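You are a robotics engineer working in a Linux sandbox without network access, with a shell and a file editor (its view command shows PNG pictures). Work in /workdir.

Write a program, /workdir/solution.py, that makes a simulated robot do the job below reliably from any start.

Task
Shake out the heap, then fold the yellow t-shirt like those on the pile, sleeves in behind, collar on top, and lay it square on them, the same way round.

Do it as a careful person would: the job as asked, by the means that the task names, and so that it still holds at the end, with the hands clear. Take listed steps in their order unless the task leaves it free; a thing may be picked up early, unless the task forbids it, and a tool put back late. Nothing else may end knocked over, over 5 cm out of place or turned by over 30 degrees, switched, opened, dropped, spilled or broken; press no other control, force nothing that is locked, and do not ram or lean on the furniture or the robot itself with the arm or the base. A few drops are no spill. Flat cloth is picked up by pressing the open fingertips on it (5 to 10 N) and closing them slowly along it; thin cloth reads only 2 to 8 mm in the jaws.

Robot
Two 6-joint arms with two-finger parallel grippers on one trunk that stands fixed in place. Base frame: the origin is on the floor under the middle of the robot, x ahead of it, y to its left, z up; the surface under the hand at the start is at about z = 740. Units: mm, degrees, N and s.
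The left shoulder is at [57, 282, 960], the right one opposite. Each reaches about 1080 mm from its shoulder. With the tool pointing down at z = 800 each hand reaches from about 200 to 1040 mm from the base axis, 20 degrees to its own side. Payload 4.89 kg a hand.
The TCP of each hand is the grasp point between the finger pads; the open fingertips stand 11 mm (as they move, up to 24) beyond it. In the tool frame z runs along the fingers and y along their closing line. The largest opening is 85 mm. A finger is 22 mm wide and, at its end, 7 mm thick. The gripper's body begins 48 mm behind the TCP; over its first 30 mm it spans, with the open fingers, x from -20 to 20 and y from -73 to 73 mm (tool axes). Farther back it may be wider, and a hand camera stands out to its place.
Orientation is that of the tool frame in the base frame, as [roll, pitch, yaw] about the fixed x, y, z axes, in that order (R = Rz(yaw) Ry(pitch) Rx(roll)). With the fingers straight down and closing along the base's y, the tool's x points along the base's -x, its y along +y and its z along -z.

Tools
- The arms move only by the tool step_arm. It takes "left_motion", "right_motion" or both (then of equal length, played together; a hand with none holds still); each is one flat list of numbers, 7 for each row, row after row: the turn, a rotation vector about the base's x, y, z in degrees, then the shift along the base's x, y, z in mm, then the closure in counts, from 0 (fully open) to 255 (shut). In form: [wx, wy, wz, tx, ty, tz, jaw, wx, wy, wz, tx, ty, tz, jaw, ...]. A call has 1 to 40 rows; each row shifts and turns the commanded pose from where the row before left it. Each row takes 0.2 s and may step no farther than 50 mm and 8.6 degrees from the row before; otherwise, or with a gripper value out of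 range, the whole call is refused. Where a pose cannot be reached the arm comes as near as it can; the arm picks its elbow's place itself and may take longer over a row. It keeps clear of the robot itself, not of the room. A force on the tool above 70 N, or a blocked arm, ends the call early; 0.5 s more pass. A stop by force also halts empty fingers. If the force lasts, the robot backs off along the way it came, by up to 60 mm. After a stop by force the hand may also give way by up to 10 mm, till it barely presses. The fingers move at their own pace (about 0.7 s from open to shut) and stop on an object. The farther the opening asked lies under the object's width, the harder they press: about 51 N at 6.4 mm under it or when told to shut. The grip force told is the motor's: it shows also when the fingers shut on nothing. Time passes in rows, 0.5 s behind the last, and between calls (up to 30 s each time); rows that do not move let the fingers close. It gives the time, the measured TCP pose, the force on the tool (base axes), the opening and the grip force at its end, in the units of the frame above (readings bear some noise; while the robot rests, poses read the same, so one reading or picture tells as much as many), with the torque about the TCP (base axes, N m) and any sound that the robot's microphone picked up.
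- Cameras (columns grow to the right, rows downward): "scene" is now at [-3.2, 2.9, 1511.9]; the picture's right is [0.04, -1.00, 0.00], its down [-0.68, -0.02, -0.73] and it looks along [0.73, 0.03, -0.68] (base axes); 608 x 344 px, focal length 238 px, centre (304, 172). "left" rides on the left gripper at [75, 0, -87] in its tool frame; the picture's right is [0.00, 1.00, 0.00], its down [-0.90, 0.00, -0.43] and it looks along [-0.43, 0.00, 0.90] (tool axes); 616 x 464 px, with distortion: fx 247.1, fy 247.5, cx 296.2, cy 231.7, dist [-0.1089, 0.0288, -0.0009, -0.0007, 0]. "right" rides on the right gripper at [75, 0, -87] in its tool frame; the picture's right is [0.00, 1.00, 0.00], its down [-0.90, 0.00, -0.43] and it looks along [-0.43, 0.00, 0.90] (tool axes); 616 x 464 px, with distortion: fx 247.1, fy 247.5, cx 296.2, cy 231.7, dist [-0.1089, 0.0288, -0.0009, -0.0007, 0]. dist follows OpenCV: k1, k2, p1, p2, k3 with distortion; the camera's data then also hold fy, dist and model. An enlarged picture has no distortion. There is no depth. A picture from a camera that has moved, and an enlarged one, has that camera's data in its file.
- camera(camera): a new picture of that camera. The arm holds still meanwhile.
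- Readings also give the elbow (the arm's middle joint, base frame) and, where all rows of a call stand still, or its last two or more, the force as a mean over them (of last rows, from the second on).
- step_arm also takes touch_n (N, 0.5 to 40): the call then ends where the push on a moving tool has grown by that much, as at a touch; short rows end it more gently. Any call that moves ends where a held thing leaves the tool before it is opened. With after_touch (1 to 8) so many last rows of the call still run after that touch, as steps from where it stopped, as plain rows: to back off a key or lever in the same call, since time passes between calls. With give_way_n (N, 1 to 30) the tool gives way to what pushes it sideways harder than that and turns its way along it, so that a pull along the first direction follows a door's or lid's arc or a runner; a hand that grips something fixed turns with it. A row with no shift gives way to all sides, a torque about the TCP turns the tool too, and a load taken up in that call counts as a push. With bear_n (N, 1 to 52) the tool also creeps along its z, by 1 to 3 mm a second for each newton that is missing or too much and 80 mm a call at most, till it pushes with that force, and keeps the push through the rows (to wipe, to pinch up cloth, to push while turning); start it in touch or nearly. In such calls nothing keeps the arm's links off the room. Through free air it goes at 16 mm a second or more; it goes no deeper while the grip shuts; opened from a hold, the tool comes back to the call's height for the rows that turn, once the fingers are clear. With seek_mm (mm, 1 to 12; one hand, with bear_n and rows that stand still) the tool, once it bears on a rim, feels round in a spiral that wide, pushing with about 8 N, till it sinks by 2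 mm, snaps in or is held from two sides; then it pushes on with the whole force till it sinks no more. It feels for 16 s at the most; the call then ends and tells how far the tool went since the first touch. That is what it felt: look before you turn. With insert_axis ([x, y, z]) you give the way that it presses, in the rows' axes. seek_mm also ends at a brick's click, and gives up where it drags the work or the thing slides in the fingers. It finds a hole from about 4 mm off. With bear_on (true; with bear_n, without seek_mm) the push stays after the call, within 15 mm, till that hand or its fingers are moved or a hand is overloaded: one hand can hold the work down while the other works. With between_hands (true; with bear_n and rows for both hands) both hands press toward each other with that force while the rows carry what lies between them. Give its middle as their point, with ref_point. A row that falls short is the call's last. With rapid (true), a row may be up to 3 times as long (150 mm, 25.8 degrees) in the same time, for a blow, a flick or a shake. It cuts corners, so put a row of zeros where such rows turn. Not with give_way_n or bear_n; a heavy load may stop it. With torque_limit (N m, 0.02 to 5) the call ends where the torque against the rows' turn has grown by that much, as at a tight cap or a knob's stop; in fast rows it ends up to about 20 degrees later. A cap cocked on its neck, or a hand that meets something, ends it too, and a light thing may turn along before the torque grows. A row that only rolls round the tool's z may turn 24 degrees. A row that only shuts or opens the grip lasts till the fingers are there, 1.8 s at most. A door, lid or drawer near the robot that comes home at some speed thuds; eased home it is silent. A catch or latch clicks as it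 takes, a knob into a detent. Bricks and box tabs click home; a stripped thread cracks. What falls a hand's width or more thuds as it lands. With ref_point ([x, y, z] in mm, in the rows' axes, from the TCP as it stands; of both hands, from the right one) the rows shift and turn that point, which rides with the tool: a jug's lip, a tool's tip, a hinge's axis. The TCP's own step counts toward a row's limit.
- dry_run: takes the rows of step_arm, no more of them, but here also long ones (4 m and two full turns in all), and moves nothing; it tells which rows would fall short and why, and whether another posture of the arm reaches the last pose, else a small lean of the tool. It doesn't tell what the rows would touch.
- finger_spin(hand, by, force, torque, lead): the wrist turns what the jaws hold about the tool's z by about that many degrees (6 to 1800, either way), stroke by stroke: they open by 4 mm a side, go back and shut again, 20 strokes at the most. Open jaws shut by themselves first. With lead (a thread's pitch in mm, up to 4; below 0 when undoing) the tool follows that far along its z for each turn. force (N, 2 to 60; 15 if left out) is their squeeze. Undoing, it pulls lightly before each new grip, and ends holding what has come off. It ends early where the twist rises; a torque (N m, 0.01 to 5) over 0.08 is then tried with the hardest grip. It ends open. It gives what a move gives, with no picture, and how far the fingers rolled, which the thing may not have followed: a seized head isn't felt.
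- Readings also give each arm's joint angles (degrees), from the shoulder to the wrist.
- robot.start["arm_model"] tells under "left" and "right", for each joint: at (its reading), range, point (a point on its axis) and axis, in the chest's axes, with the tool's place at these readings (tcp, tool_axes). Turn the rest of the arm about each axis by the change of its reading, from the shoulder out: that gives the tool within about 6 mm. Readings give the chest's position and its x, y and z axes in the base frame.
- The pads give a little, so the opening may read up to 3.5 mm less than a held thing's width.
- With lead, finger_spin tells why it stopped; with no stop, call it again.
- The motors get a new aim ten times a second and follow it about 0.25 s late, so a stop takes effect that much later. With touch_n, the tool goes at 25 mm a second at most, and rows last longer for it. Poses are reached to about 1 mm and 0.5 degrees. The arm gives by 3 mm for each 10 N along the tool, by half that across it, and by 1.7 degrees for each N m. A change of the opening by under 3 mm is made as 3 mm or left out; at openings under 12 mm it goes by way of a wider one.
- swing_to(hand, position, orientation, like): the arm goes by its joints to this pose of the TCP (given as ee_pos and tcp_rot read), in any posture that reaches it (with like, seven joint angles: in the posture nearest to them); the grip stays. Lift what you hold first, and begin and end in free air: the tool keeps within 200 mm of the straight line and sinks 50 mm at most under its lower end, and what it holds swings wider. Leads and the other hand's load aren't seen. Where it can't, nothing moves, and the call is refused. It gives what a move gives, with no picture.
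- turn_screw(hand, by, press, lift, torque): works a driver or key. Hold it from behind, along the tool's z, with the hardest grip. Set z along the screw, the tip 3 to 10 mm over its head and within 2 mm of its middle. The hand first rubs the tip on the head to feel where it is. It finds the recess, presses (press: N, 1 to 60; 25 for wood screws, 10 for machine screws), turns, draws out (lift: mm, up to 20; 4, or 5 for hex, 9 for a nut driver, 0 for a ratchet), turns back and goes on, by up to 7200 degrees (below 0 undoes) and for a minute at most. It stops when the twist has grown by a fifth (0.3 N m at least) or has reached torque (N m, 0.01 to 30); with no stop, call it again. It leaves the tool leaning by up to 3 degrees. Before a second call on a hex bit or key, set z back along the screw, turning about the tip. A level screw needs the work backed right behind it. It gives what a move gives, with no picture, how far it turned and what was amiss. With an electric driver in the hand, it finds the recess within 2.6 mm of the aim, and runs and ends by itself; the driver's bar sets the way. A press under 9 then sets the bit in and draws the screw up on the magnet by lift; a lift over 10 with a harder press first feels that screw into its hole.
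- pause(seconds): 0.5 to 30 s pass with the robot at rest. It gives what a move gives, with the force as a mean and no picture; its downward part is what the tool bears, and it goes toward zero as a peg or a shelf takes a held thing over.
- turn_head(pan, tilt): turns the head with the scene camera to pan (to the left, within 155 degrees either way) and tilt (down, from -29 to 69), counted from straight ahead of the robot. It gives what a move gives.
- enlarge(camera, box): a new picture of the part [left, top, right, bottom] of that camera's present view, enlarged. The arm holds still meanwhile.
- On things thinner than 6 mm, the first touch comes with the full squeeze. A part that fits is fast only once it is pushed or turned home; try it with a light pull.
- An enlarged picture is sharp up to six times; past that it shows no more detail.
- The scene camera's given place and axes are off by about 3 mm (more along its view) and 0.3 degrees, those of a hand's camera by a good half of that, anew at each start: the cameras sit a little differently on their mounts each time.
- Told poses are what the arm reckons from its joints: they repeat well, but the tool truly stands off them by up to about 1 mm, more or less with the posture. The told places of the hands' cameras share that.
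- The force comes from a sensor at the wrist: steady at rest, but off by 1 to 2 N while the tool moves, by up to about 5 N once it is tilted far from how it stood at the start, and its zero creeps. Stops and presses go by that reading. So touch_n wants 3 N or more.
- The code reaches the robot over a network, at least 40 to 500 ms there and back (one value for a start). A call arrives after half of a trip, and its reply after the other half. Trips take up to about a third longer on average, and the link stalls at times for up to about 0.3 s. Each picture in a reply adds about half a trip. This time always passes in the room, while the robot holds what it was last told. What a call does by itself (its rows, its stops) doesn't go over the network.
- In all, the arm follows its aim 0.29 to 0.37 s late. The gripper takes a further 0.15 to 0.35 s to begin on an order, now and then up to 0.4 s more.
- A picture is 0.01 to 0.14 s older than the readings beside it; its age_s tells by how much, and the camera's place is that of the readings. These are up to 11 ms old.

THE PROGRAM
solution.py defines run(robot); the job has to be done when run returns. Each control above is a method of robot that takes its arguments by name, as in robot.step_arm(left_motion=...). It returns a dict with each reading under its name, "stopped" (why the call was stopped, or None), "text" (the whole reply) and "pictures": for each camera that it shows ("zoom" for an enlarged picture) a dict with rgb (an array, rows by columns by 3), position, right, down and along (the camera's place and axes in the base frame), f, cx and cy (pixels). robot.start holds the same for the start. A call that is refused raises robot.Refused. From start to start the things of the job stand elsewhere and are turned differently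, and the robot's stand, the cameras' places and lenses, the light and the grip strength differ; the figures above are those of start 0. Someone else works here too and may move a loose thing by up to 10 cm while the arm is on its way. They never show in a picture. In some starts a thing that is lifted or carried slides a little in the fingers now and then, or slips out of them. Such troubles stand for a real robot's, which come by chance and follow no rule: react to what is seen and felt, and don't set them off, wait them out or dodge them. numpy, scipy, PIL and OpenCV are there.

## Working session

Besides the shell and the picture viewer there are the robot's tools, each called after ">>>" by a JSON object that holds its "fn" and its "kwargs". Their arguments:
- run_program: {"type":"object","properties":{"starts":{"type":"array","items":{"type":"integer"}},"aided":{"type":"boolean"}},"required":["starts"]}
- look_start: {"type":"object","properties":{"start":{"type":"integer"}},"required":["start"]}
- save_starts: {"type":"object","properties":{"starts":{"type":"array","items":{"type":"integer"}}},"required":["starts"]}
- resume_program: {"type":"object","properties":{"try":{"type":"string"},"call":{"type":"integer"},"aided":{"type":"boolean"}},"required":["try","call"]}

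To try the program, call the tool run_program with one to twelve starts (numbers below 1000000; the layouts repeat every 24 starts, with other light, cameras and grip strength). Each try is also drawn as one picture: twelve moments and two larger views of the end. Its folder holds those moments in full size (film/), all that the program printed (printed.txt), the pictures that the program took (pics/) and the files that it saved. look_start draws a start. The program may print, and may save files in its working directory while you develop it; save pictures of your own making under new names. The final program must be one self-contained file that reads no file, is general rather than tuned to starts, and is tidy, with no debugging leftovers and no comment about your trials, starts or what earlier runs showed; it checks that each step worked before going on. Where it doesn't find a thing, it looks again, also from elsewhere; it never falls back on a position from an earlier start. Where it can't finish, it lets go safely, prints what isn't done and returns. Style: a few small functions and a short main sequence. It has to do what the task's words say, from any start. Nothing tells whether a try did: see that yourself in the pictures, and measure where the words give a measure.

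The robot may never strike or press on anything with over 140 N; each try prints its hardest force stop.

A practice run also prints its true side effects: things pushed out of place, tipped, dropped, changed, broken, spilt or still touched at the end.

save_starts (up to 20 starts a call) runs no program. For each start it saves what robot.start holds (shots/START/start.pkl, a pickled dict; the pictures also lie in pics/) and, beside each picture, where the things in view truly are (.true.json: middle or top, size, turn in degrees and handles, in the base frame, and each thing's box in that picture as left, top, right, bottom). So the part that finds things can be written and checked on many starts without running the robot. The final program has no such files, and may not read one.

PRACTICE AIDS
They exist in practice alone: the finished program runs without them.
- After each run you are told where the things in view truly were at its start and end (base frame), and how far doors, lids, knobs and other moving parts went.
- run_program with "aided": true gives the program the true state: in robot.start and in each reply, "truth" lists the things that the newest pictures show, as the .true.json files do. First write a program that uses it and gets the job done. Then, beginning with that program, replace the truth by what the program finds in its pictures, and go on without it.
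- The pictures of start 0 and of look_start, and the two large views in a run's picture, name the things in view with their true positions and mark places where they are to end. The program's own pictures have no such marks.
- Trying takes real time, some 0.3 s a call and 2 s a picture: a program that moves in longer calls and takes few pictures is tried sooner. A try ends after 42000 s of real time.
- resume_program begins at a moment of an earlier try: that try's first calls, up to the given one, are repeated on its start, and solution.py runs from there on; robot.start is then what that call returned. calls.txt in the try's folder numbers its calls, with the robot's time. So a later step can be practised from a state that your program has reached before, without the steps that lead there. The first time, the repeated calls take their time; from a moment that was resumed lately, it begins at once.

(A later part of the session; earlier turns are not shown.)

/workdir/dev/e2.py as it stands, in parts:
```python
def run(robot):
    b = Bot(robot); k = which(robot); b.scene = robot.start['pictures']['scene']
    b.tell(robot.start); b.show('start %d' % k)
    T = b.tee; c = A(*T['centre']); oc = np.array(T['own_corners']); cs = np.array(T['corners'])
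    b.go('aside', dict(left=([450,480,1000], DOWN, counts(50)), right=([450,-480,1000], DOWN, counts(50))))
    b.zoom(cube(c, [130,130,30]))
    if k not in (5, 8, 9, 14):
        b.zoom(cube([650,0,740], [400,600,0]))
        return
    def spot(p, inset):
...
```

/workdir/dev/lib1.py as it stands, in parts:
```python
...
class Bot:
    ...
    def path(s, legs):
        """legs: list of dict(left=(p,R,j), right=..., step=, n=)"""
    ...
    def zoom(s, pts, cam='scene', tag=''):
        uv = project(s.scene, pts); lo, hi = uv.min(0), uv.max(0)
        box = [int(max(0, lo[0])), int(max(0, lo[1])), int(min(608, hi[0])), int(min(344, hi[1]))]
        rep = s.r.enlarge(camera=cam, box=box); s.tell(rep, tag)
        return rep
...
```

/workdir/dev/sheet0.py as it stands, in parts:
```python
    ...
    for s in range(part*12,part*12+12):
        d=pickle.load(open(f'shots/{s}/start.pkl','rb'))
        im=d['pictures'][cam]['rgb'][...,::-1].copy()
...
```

View /workdir/dev/s.png

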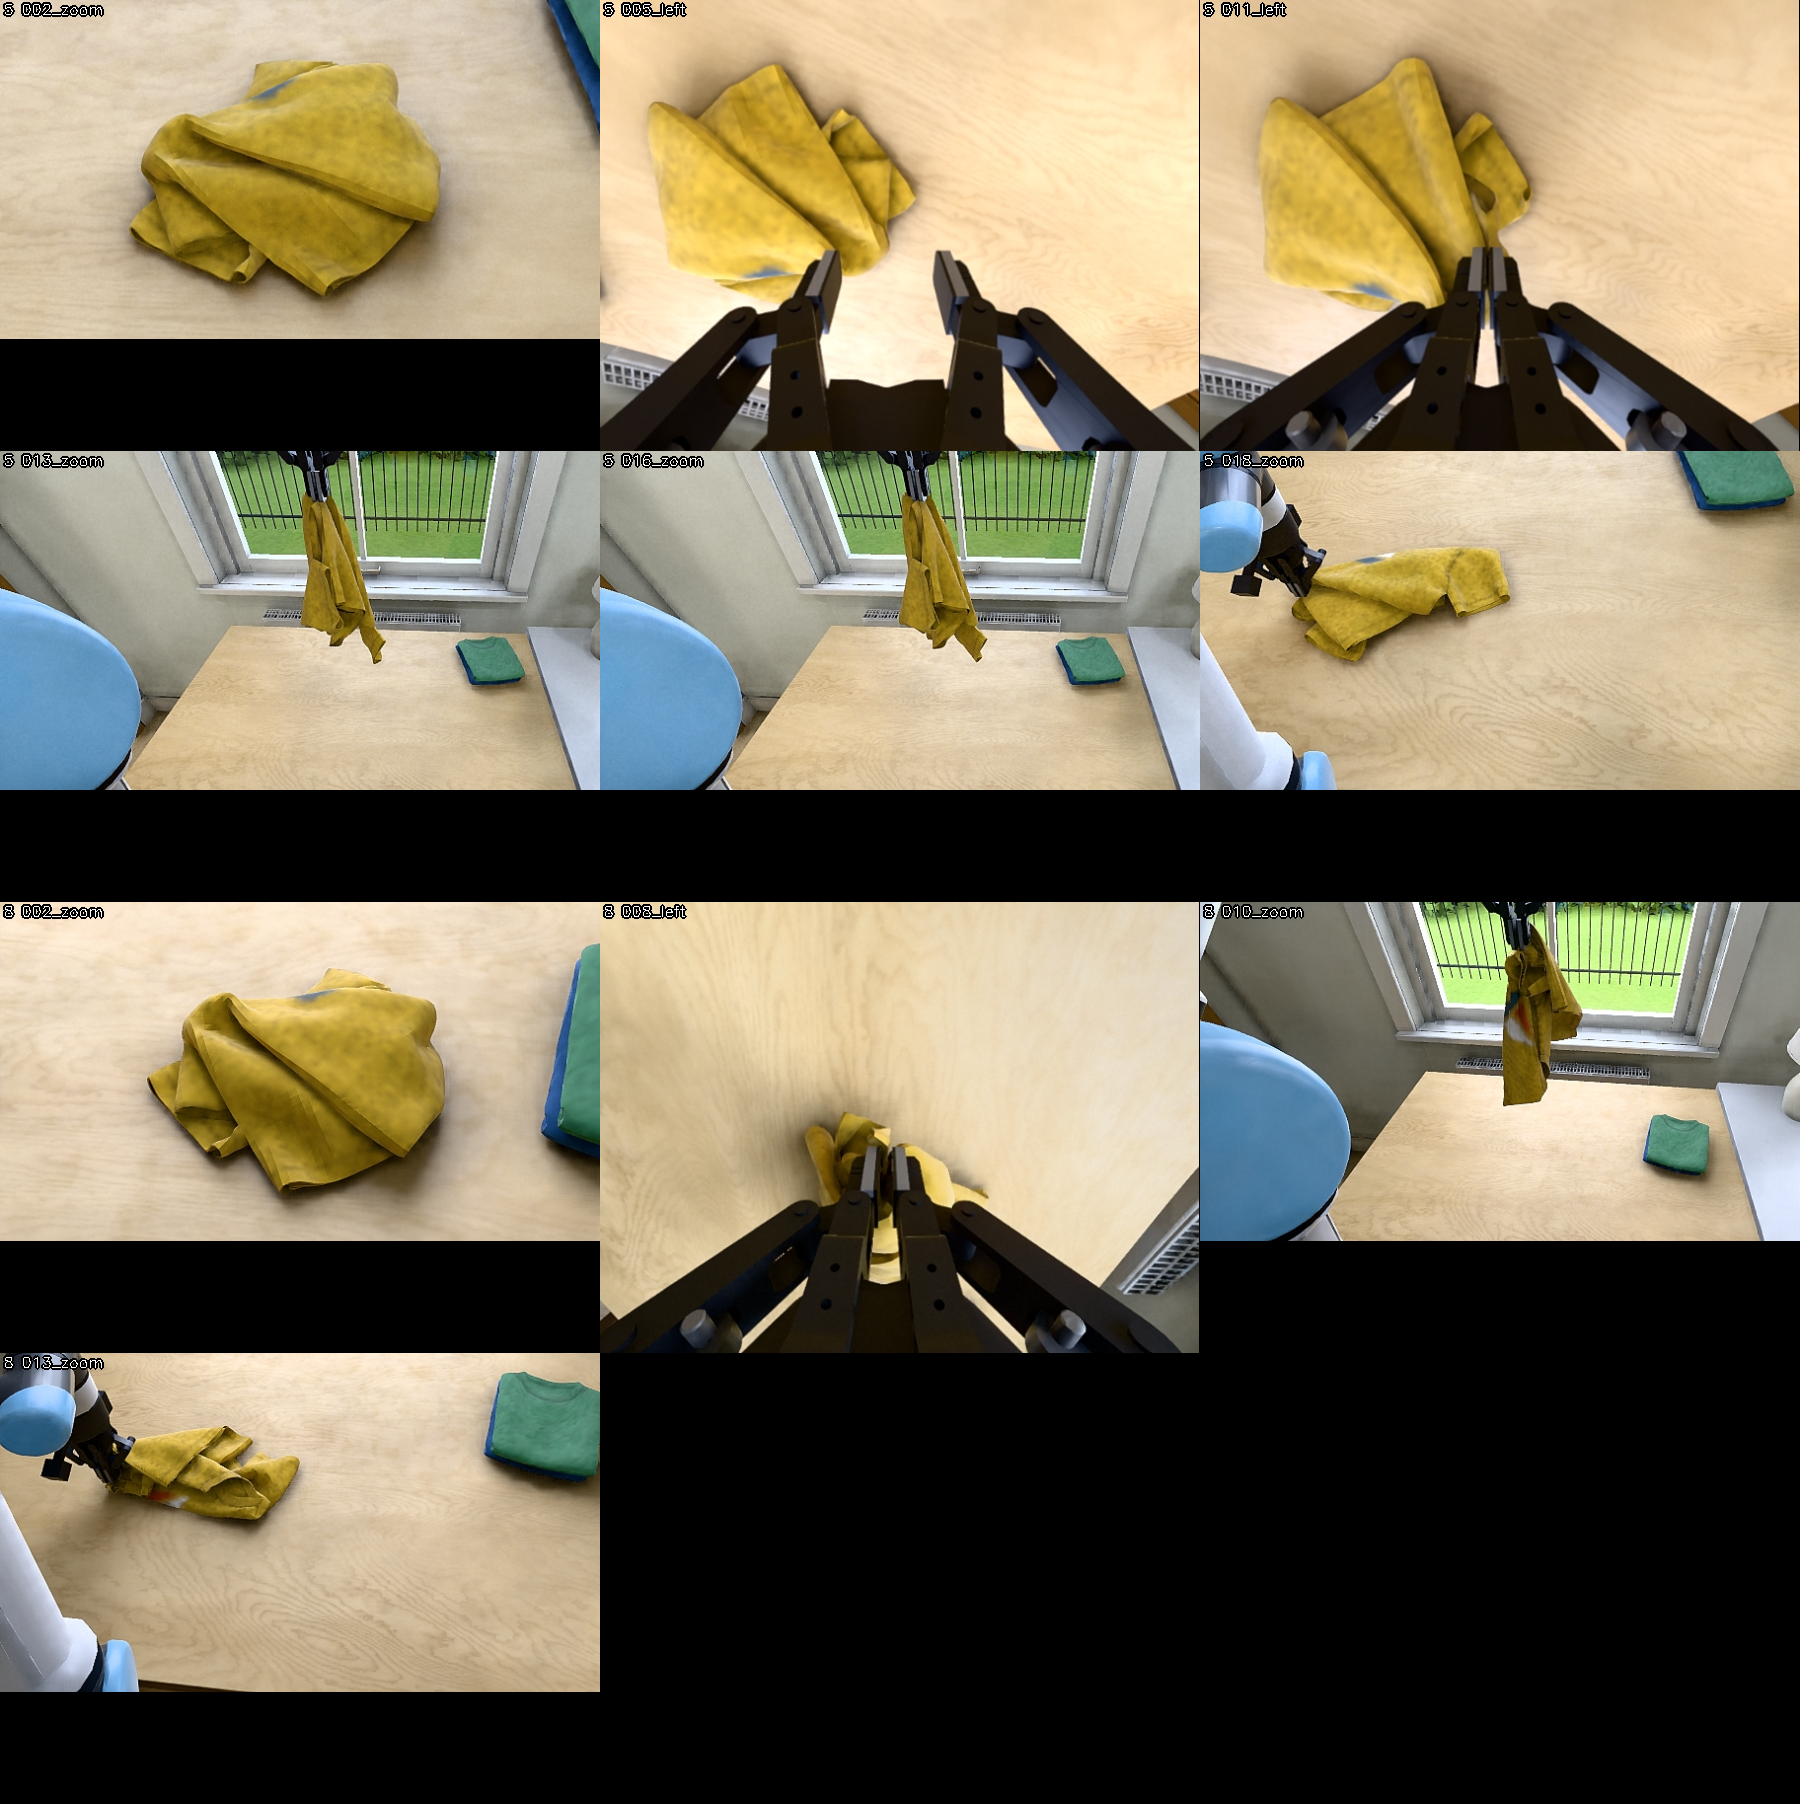

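View /workdir/dev/s2.png

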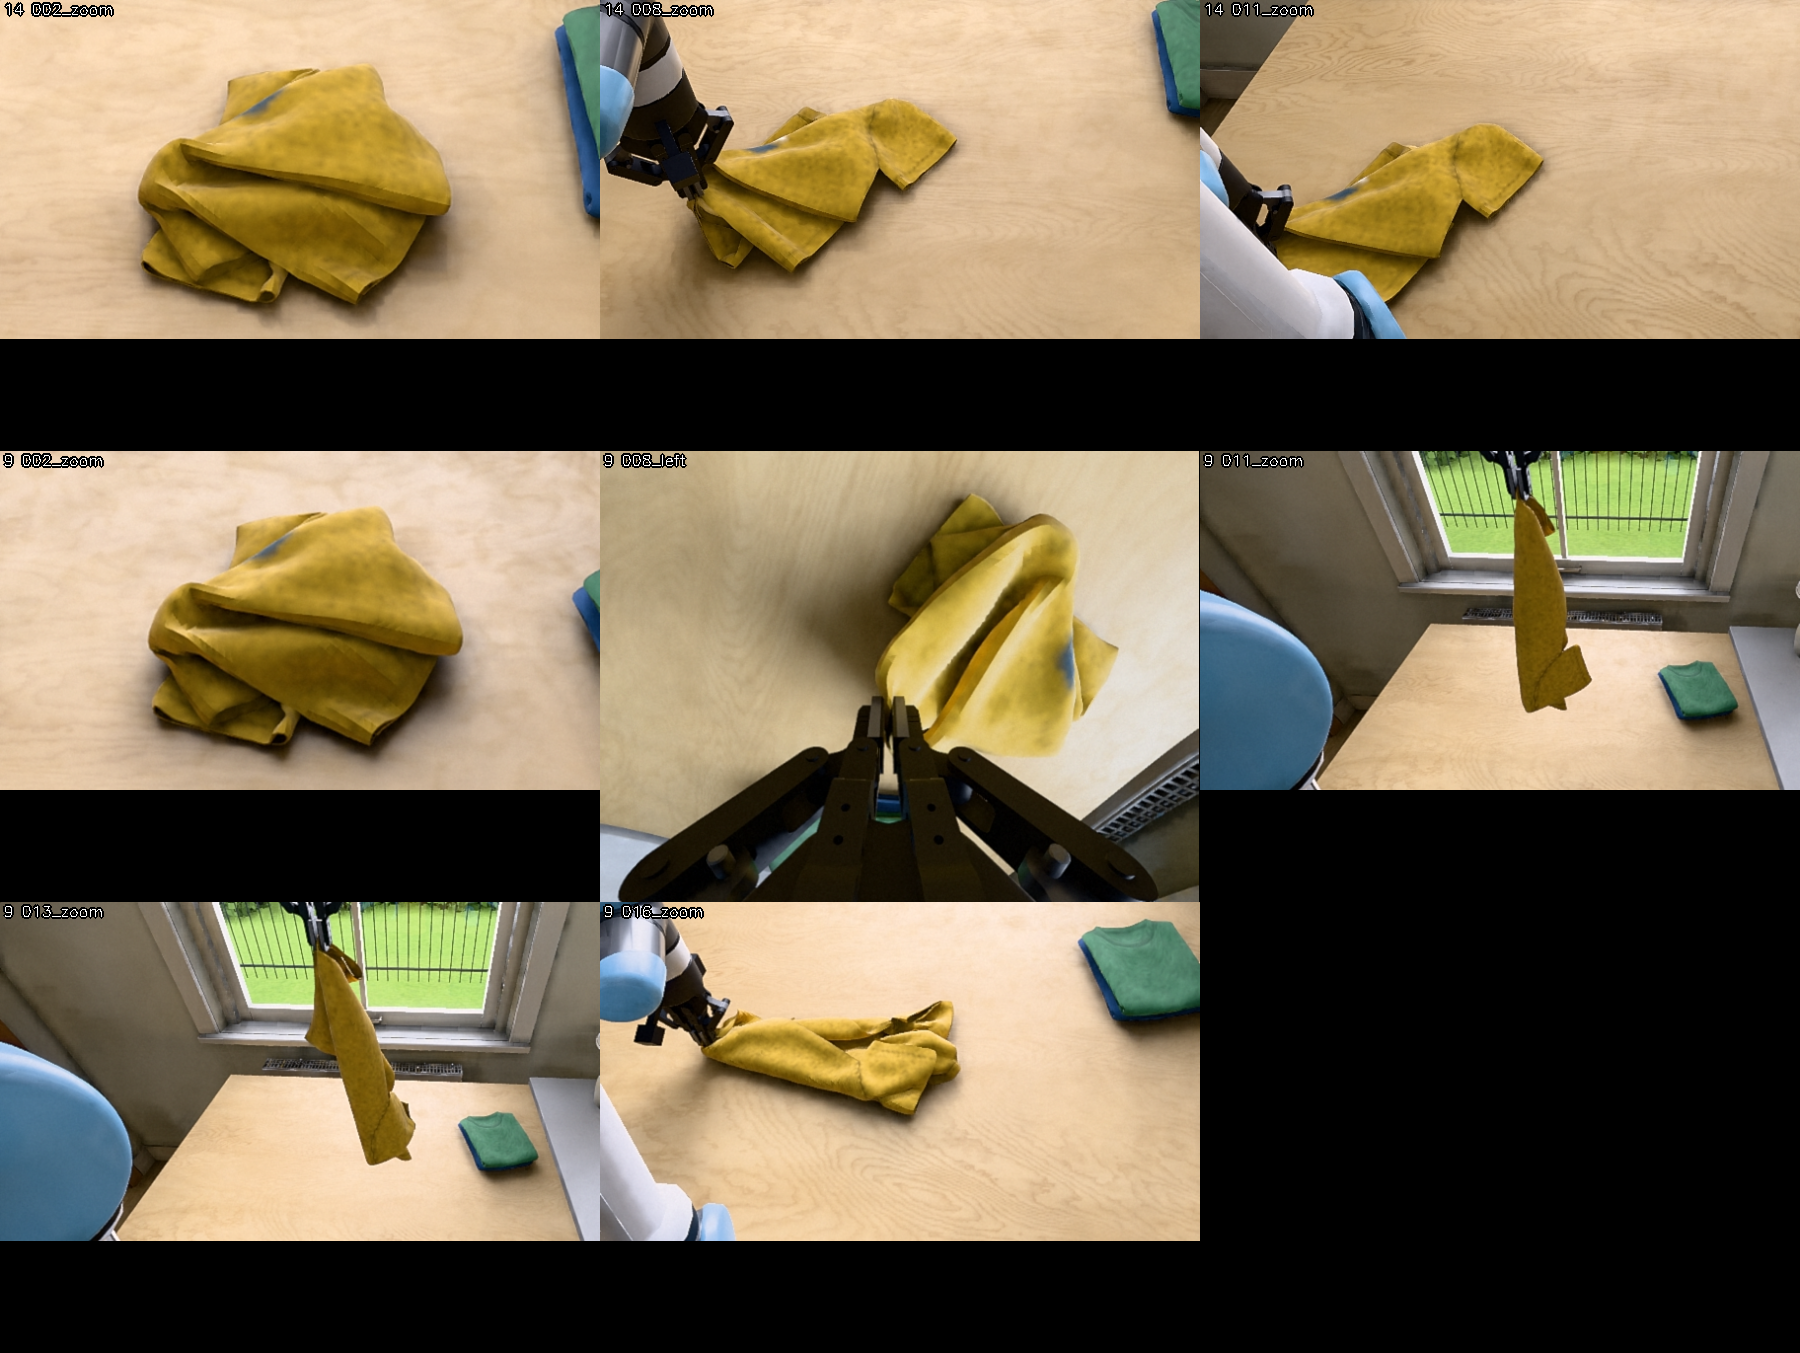

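```bash
cd /workdir; cat > dev/top.py <<'E'
import numpy as np, cv2, json, pickle
def project(pic, P):
    d = np.asarray(P, float) - pic['position']
    z = d @ pic['along']; x=(d @ pic['right'])/z; y=(d @ pic['down'])/z
    if 'dist' in pic:
        k1,k2,p1,p2,_=pic['dist']; r2=x*x+y*y; g=1+k1*r2+k2*r2*r2
        x,y=x*g+2*p1*x*y+p2*(r2+2*x*x), y*g+p1*(r2+2*y*y)+2*p2*x*y
    uv=np.stack([pic['cx'] + pic['f']*x, pic['cy'] + pic.get('fy', pic['f'])*y], -1)
    uv[z<=1]=-1e4
    return uv
def load(f):
    p={k:(np.array(v) if isinstance(v,list) else v) for k,v in json.load(open(f[:-4]+'.json')).items()}
    p['rgb']=cv2.imread(f)[...,::-1].copy(); return p
def topview(pic, x0,x1,y0,y1,mm=1,z=741):
    X,Y=np.meshgrid(np.arange(x1,x0,-mm),np.arange(y1,y0,-mm),indexing='ij')
    uv=project(pic,np.dstack([X,Y,np.full_like(X,z)]).astype(float)).astype(np.float32)
    return cv2.remap(pic['rgb'],uv[...,0],uv[...,1],cv2.INTER_CUBIC)
E
python3 - <<'E'
import sys; sys.path.insert(0,'dev')
from top import *
T=[]
for s in range(24):
    d=pickle.load(open(f'shots/{s}/start.pkl','rb'))
    mm=5; im=topview(d['pictures']['scene'],100,1200,-700,900,mm)[...,::-1].copy()
    P=lambda x,y:(int((900-y)/mm),int((1200-x)/mm))
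    for x in range(200,1200,200): cv2.line(im,P(x,900),P(x,-700),(90,90,90),1)
    for y in range(-600,900,200): cv2.line(im,P(100,y),P(1200,y),(255,255,255) if y==0 else (90,90,90),1)
    cv2.circle(im,P(60,420),925//mm,(0,0,255),1); cv2.circle(im,P(60,-420),925//mm,(255,0,0),1)
    cv2.putText(im,str(s),(5,25),0,0.9,(0,0,255),2); T.append(im)
cv2.imwrite('dev/s.png',np.vstack([np.hstack(T[i:i+6]) for i in range(0,24,6)]))
E
```

```text
(no output)
```

View /workdir/dev/s.png

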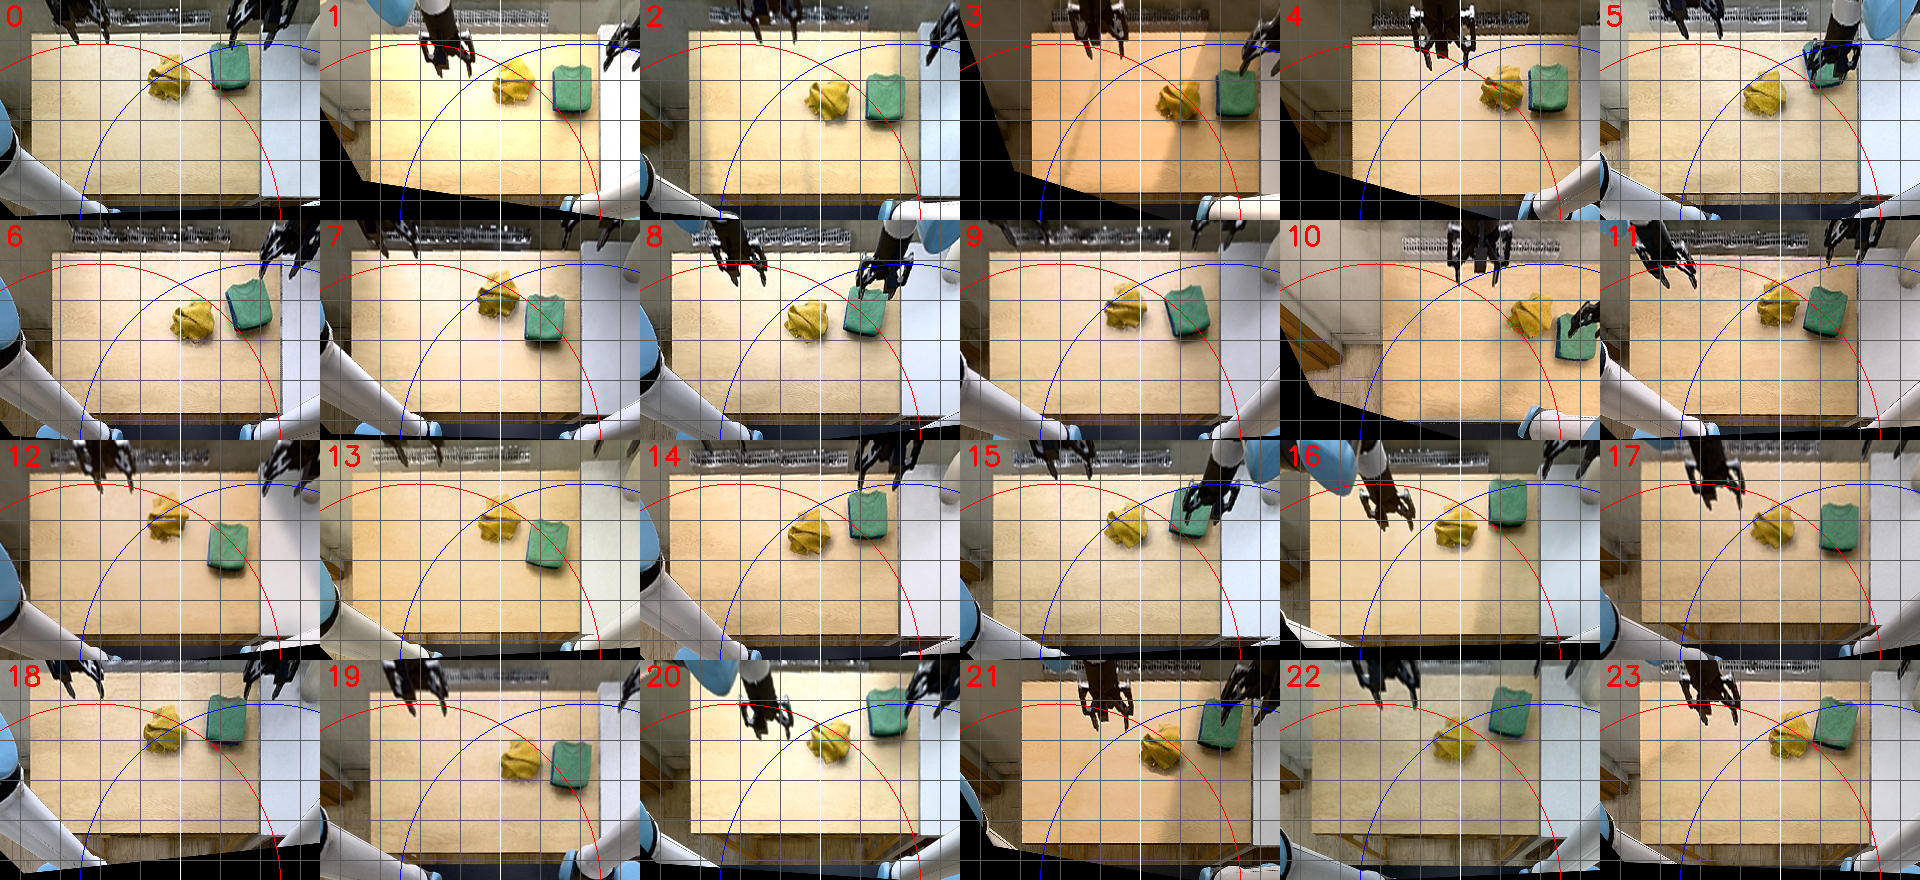

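```bash
cd /workdir; python3 - <<'E'
import sys,glob; sys.path.insert(0,'dev')
from top import *
T=[]
fs=sorted(glob.glob('runs/005_start*/pics/002_zoom.png'))+['runs/005_start8/pics/013_zoom.png','runs/005_start5/pics/018_zoom.png','runs/005_start9/pics/016_zoom.png','runs/005_start14/pics/008_zoom.png','runs/005_start8/pics/010_zoom.png']
for f in fs:
    im=cv2.GaussianBlur(load(f)['rgb'].astype(np.float32),(0,0),1)
    r=(im[...,2]+5)/(im[...,1]+5)
    v=cv2.applyColorMap(np.clip(r*255,0,255).astype(np.uint8),cv2.COLORMAP_TURBO)
    T.append(cv2.resize(v,(380,215)))
    y=r<0.45; w=(r>0.55)&(r<0.9)
    print(f, np.percentile(r[y],[5,50,95]).round(2), np.median(im[y],0).round(), np.percentile(r[w],[1,50]).round(2), np.median(im[w],0).round())
cv2.imwrite('dev/s.png',np.vstack([np.hstack(T[i:i+5]) for i in range(0,15,5)]))
E
```

```text
runs/005_start10/pics/002_zoom.png [0.12 0.24 0.42] [156. 116.  22.] [0.59 0.76] [228. 186. 137.]
runs/005_start12/pics/002_zoom.png [0.09 0.19 0.42] [110.  81.   8.] [0.6  0.83] [230. 196. 161.]
runs/005_start14/pics/002_zoom.png [0.1  0.23 0.42] [141. 108.  19.] [0.61 0.82] [229. 197. 160.]
runs/005_start20/pics/002_zoom.png [0.1  0.27 0.42] [132. 108.  21.] [0.59 0.86] [230. 214. 180.]
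runs/005_start22/pics/002_zoom.png [0.14 0.26 0.42] [142. 118.  26.] [0.59 0.82] [179. 166. 135.]
runs/005_start3/pics/002_zoom.png [0.09 0.19 0.4 ] [112.  77.   9.] [0.57 0.69] [243. 184. 119.]
runs/005_start4/pics/002_zoom.png [0.09 0.21 0.42] [100.  73.   8.] [0.59 0.8 ] [211. 183. 143.]
runs/005_start5/pics/002_zoom.png [0.13 0.27 0.43] [159. 130.  29.] [0.58 0.86] [210. 192. 164.]
runs/005_start8/pics/002_zoom.png [0.11 0.29 0.42] [146. 120.  30.] [0.59 0.87] [225. 205. 176.]
runs/005_start9/pics/002_zoom.png [0.09 0.2  0.42] [109.  81.   9.] [0.59 0.86] [227. 200. 171.]
runs/005_start8/pics/013_zoom.png [0.12 0.29 0.43] [117.  94.  18.] [0.62 0.82] [202. 181. 147.]
runs/005_start5/pics/018_zoom.png [0.17 0.32 0.43] [176. 147.  43.] [0.63 0.82] [215. 194. 157.]
runs/005_start9/pics/016_zoom.png [0.12 0.33 0.44] [160. 126.  33.] [0.61 0.81] [235. 202. 160.]
runs/005_start14/pics/008_zoom.png [0.12 0.29 0.43] [160. 125.  27.] [0.6 0.8] [213. 182. 143.]
runs/005_start8/pics/010_zoom.png [0.12 0.19 0.41] [93. 75.  8.] [0.56 0.84] [201. 187. 141.]
```

View /workdir/dev/s.png

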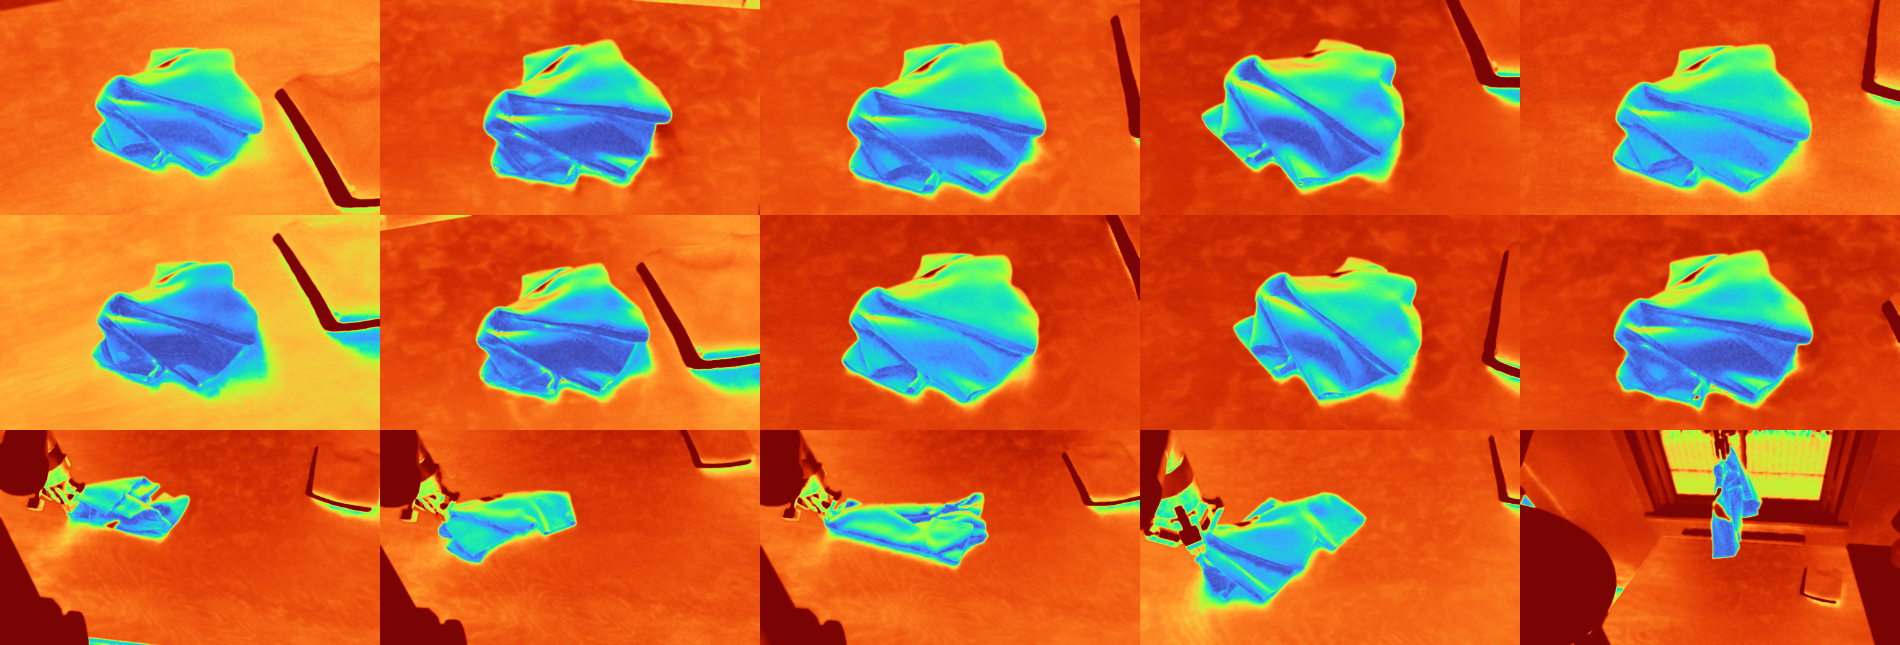

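```bash
cd /workdir; python3 - <<'E'
import sys,glob; sys.path.insert(0,'dev')
from top import *
T=[]
fs=sorted(glob.glob('runs/005_start*/pics/002_zoom.png'))+['runs/005_start8/pics/013_zoom.png','runs/005_start5/pics/018_zoom.png','runs/005_start9/pics/016_zoom.png','runs/005_start14/pics/008_zoom.png','runs/005_start3/pics/003_zoom.png']
import os
for f in fs:
    if not os.path.exists(f): f=sorted(glob.glob('runs/005_start3/pics/*zoom.png'))[-1]
    im=cv2.GaussianBlur(load(f)['rgb'].astype(np.float32),(0,0),1)
    w=np.median(im.reshape(-1,3),0); im=im/w*np.array([215,190,150])
    r=(2*im[...,1]-im[...,0]-im[...,2])/(im[...,1]+8)
    v=cv2.applyColorMap(np.clip((r+0.2)*255,0,255).astype(np.uint8),cv2.COLORMAP_TURBO)
    v[np.abs(r-0.22)<0.02]=0
    T.append(cv2.resize(v,(320,181)))
cv2.imwrite('dev/s.png',np.vstack([np.hstack(T[i:i+5]) for i in range(0,15,5)]))
E
```

```text
(no output)
```

View /workdir/dev/s.png

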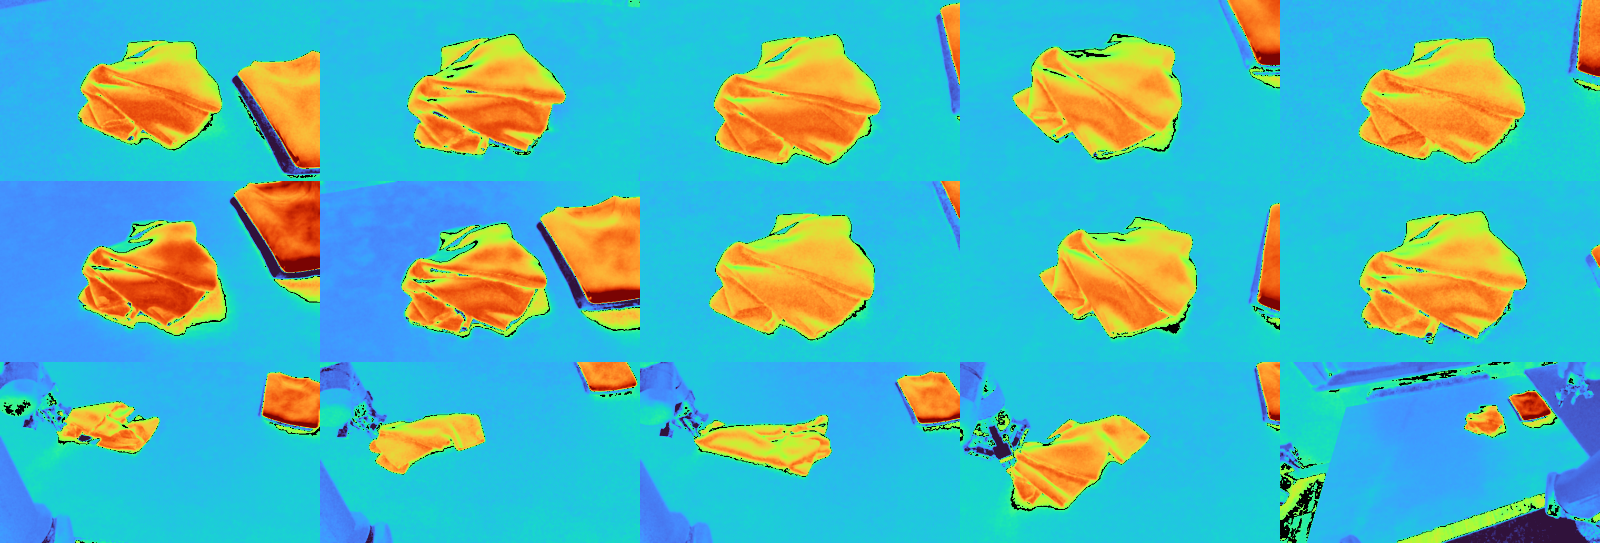

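```bash
cd /workdir; python3 - <<'E'
import sys,glob; sys.path.insert(0,'dev')
from top import *
T=[]
for f in ['runs/004_start0/pics/005_zoom.png','runs/004_start0/pics/002_zoom.png']:
    mm=0.4; im=topview(load(f),660,930,-80,190,mm,z=745)[...,::-1].copy()
    P=lambda x,y:(int((190-y)/mm),int((930-x)/mm))
    for x in range(700,930,50): cv2.line(im,P(x,190),P(x,180),(0,0,0),1); cv2.putText(im,str(x),P(x,180),0,0.4,(0,0,0))
    for y in range(-50,190,50): cv2.line(im,P(660,y),P(670,y),(0,0,0),1); cv2.putText(im,str(y),P(672,y),0,0.4,(0,0,0))
    for n,p in zip('ABCDN',[[755.0, 21.0], [805.0, 56.0], [842.0, -7.0], [744.0, 158.0],[843,91]]): cv2.circle(im,P(*p),3,(0,0,255),-1); cv2.putText(im,n,P(*p),0,0.6,(0,0,255),2)
    T.append(im)
cv2.imwrite('dev/s.png',np.hstack(T))
E
```

```text
(no output)
```

View /workdir/dev/s.png

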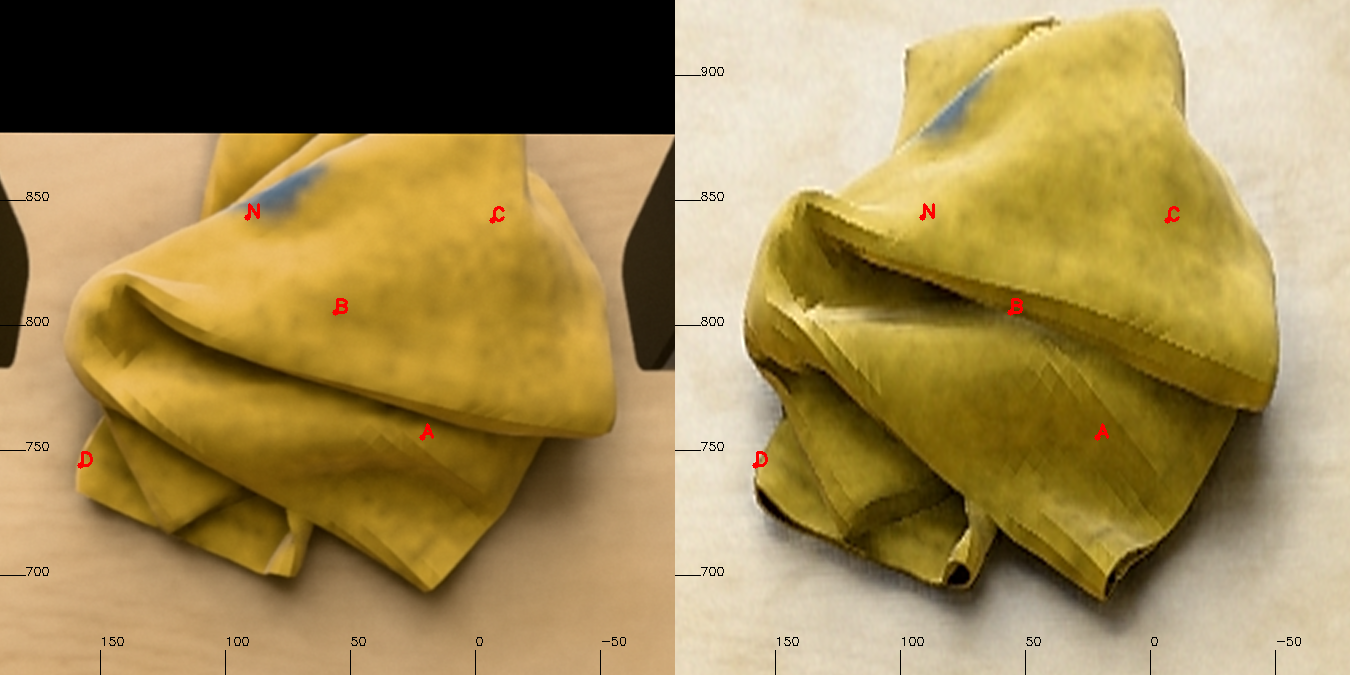

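```bash
cd /workdir; cat > dev/kin.py <<'E'
import numpy as np
from scipy.spatial.transform import Rotation as Rot
def ik(hand, p, R):
    """returns reach margin (mm, >0 ok), joints (approx), key points"""
    s = 1 if hand=='left' else -1
    M = R.as_matrix(); z = M[:,2]
    base = np.array([60, 420*s, 960.])
    W = np.asarray(p,float) - 242*z
    d = W[:2]-base[:2]; r = np.linalg.norm(d)
    if r < 140: return -999, None, None
    ang = np.arctan2(d[1], d[0]) + s*np.arcsin(134/r)
    f = np.array([np.cos(ang), np.sin(ang), 0]); n = np.array([-f[1], f[0], 0])
    a5 = np.cross(z, n); k = np.linalg.norm(a5)
    a5 = a5/max(k,1e-6)
    W1 = W - 100*a5
    u, v = (W1-base)@f, W1[2]-960
    D = np.hypot(u, v)
    c = np.clip((D*D-425**2-392**2)/(2*425*392), -1, 1); el = np.arccos(c)
    sh = np.arctan2(v,u) + np.arctan2(392*np.sin(el), 425+392*np.cos(el))
    E = base + 425*(np.cos(sh)*f + np.sin(sh)*np.array([0,0,1.]))
    j5 = np.degrees(np.arccos(np.clip(-s*z@n,-1,1)))
    j6 = np.degrees(np.arctan2(M[:,1]@a5, -M[:,0]@a5))*s
    return 816-D, dict(j1=-s*np.degrees(ang), sh=90-np.degrees(sh), el=np.degrees(el), j5=j5, j6=j6), dict(E=E, W1=W1, W=W, n=n*s, tcp=np.asarray(p,float), z=z, x=M[:,0], y=M[:,1])
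if __name__=='__main__':
    D=Rot.from_euler('xyz',[180,0,180],degrees=True)
    for h,p in [('left',[615.3,271.9,1043.1]),('right',[529.8,-183,1099]),('left',[801,50,765.7]),('left',[707.3,51.6,1233.6])]:
        print(ik(h,p,D)[:2])
    print(ik('left',[753.2,63.8,983.6],Rot.from_euler('xyz',[-179.9,-23.9,179.8],degrees=True))[:2])
E
python3 dev/kin.py
cat > dev/lib2.py <<'E'
import numpy as np, cv2, pickle, time
from scipy.spatial.transform import Rotation as Rot
from scipy import ndimage as ndi

DOWN = Rot.from_euler('xyz', [180, 0, 180], degrees=True)
HANDS = ('left', 'right'); SIDE = {'left': 1, 'right': -1}
def rz(a): return Rot.from_euler('z', a, degrees=True)
def ry(a): return Rot.from_euler('y', a, degrees=True)
def rx(a): return Rot.from_euler('x', a, degrees=True)
def A(*x): return np.array(x, float)
def unit(v): return np.asarray(v, float)/np.linalg.norm(v)
def perp(d): return A(-d[1], d[0])
def ang(d): return float(np.degrees(np.arctan2(d[1], d[0])))
def wrap(a, m=360): return (a+m/2) % m-m/2
def counts(gap): return 255*(1-gap/85)
def tip(gap): return 24-57.3+np.sqrt(57.3**2-(gap/2-5.5)**2)
def closing(d, near=0): return rz(near+wrap(ang(d)-90-near, 180))*DOWN
def lean(d, a):
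    "turn a downward tool so that the fingers point towards d by a degrees"
    d = unit(d[:2]); return Rot.from_rotvec(A(d[1], -d[0], 0)*a, degrees=True)
def margin(h, p, R):
    s = SIDE[h]; z = R.as_matrix()[:, 2]; base = A(60, 420*s, 960); W = np.asarray(p, float)-242*z
    d = W[:2]-base[:2]; a = np.arctan2(d[1], d[0])+s*np.arcsin(min(1, 134/np.linalg.norm(d)))
    f = A(np.cos(a), np.sin(a), 0); W1 = W-100*unit(np.cross(z, A(-f[1], f[0], 0)))-base
    return 816-np.hypot(W1@f, W1[2])
def reach(h, p, R):
    for a in range(0, 90, 3):
        Q = lean(np.asarray(p[:2])-A(60, 420*SIDE[h]), a)*R
        if margin(h, p, Q) > 15: break
    return Q
LOG = open('log.txt', 'w')
def log(*a): print(*a, file=LOG, flush=True)

class Bot:
    def __init__(s, robot):
        s.r = robot; s.last = robot.start; s.scene = robot.start['pictures']['scene']
        s.jaw = {h: 0 for h in HANDS}; s.cmd = {}
        for h in s.jaw: s.sync(h)
        s.w0 = time.time()
    def sync(s, h): s.cmd[h] = (np.array(s.last[h+'_ee_pos'], float), Rot.from_euler('xyz', s.last[h+'_tcp_rot'], degrees=True))
    def pos(s, h): return s.cmd[h][0]
    def rot(s, h): return s.cmd[h][1]
    def rows(s, h, pts):
        p, R = s.cmd[h]; out = []
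        for q, Q, j in pts:
            out += list((Q*R.inv()).as_rotvec(degrees=True)) + list(np.array(q)-p) + [int(round(j))]
            p, R = np.array(q, float), Q
        s.jaw[h] = int(round(pts[-1][2])); s.cmd[h] = p, R
        return [float(x) for x in out]
    def play(s, paths, tag='', **kw):
        n = max(len(v) for v in paths.values())
        for i in range(0, n, 40):
            s.last = rep = s.r.step_arm(**{h+'_motion': s.rows(h, v[i:i+40]) for h, v in paths.items()}, **kw)
            extra = rep['text'].split('head pan, tilt')[-1].split('\n')[1:]
            s.show(f'{tag}[{n}]', paths)
            if extra: log('   ', extra)
            for h in paths:
                if rep['stopped'] or 'bear_n' in kw or np.linalg.norm(s.pos(h)-rep[h+'_ee_pos']) > 12: s.sync(h)
            if rep['stopped']: break
        return rep
    def path(s, legs, k0=1):
        hands = [h for h in HANDS if any(h in l for l in legs)]
        cur = {h: (s.pos(h), s.rot(h), s.jaw[h]) for h in hands}; out = {h: [] for h in hands}
        for l in legs:
            n = l.get('n', 1); G = {}
            for h in hands:
                g = list(l.get(h, ())) + [None]*3
                p, R, j = [c if x is None else x for x, c in zip(g, cur[h])]
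                p = np.array(p, float); rv = (R*cur[h][1].inv()).as_rotvec(degrees=True)
                n = max(n, int(np.ceil(np.linalg.norm(p-cur[h][0])/l.get('step', 49*k0))), int(np.ceil(np.linalg.norm(rv)/l.get('turn', 8.4*k0))))
                G[h] = p, rv, j
            for h, (p, rv, j) in G.items():
                p0, R0, j0 = cur[h]
                out[h] += [(p0+(p-p0)*k/n, Rot.from_rotvec(rv*k/n, degrees=True)*R0, j if l.get('snap', 1) else j0+(j-j0)*k/n) for k in range(1, n+1)]
                cur[h] = out[h][-1]
        return out
    def go(s, tag, *legs, **kw): return s.play(s.path(legs, 2.4 if kw.get('rapid') else 1), tag, **kw)
    def show(s, tag='', hands=HANDS):
        l = s.last
        log(f"{tag} t={l['time']} w={time.time()-s.w0:.0f}", *[f"| {h[0]} {np.round(s.pos(h)).astype(int).tolist()} d{np.round(l[h+'_ee_pos']-s.pos(h),1).tolist()} F{l[h+'_wrist_force']} gap {l[h+'_finger_gap']} gf {l[h+'_gripper_force']}" for h in hands])
    def zoom(s, pts, tag=''):
        uv = project(s.scene, pts); lo, hi = uv.min(0), uv.max(0)
        box = [int(max(0, lo[0])), int(max(0, lo[1])), int(min(608, hi[0])), int(min(344, hi[1]))]
        rep = s.r.enlarge(camera='scene', box=box); s.tell(rep, tag)
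        return rep['pictures']['zoom']
    def tell(s, rep, tag=''):
        for t in rep.get('truth') or []:
            if 'green' in t['name']: s.pile = t
            if 'yellow' in t['name']:
                s.tee = t; s.oc = np.array(t['own_corners']); s.neck = np.array(t['neck']); s.c = np.array(t['centre'])
                log('  TRUTH', tag, 'ABCD', s.oc.astype(int).tolist(), 'N', s.neck.astype(int).tolist(), 'c', s.c.astype(int).tolist(), 'open', t['lies_open'], 'top', t['top_z'], {k: v for k, v in t.items() if k not in ('name','own_corners','neck','centre','lies_open','top_z','corners','box')} or '')

def cube(c, r):
    return [np.array(c)+np.array(r)*[i, j, k] for i in (-1, 1) for j in (-1, 1) for k in (-1, 1)]
def project(pic, P):
    d = np.asarray(P, float) - pic['position']
    z = d @ pic['along']
    return np.stack([pic['cx'] + pic['f']*(d @ pic['right'])/z, pic['cy'] + pic.get('fy', pic['f'])*(d @ pic['down'])/z], -1)
def cloth_points(pic, z=744):
    X, Y = np.meshgrid(np.arange(200, 1050, 2.), np.arange(-700, 760, 2.), indexing='ij')
    uv = project(pic, np.dstack([X, Y, X*0+z])).astype(np.float32)
    rgb = pic['rgb'].astype(np.float32)
    im = cv2.remap(rgb, uv[..., 0], uv[..., 1], cv2.INTER_LINEAR)
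    ok = (im.sum(2) > 300) & (im[..., 0] > im[..., 2]*1.1)
    im = im/np.median(im[ok], 0)*A(215, 190, 150)
    m = ((2*im[..., 1]-im[..., 0]-im[..., 2])/(im[..., 1]+60) > 0.17) & (im[..., 0] > 0.95*im[..., 1])
    m = ndi.binary_opening(m, iterations=1)
    return np.stack([X[m], Y[m]], 1)
def which(robot):
    S = {0: [615.3, 271.9], 1: [542.9, 139.2], 2: [549.7, 111.3], 3: [553.3, 92.8], 4: [473.6, 23.9], 5: [563.1, 206.7], 6: [661.4, 252.3], 7: [642.3, 314.2], 8: [597.6, 241.1], 9: [604.1, 303.3], 10: [471.9, -49.4], 11: [599.0, 333.7], 12: [590.2, 196.5], 13: [585.5, 212.0], 14: [664.6, 262.6], 15: [563.6, 191.9], 16: [520.1, 209.2], 17: [531.8, 176.5], 18: [658.1, 297.5], 19: [558.9, 212.0], 20: [540.3, 149.3], 21: [553.2, 90.7], 22: [532.9, 173.6], 23: [564.3, 184.6]}
    return min(S, key=lambda k: np.linalg.norm(np.array(S[k])-robot.start['left_ee_pos'][:2]))
E
```

```text
(np.float64(253.6373893414859), {'j1': np.float64(1.4500971173975579), 'sh': np.float64(10.573296094873456), 'el': np.float64(93.10313998666768), 'j5': np.float64(90.00000000000001), 'j6': np.float64(-1.450097117397551)})
(np.float64(257.14699152273306), {'j1': np.float64(12.016222673542115), 'sh': np.float64(2.5994022457634145), 'el': np.float64(93.78101773219831), 'j5': np.float64(90.0), 'j6': np.float64(-12.016222673542122)})
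(np.float64(97.08783756977891), {'j1': np.float64(17.223367582193738), 'sh': np.float64(59.056249019774526), 'el': np.float64(56.779934361105724), 'j5': np.float64(90.00000000000001), 'j6': np.float64(-17.22336758219373)})
(np.float64(-0.1344358709717426), {'j1': np.float64(19.280786029752473), 'sh': np.float64(48.28691785672077), 'el': np.float64(5.279580130951349), 'j5': np.float64(90.00000000000001), 'j6': np.float64(-19.280786029752466)})
(np.float64(-0.36731374517125914), {'j1': np.float64(15.3474442410991), 'sh': np.float64(67.46616596505552), 'el': np.float64(4.513709176613298), 'j5': np.float64(83.82592009134783), 'j6': np.float64(-13.903767524800132)})
```

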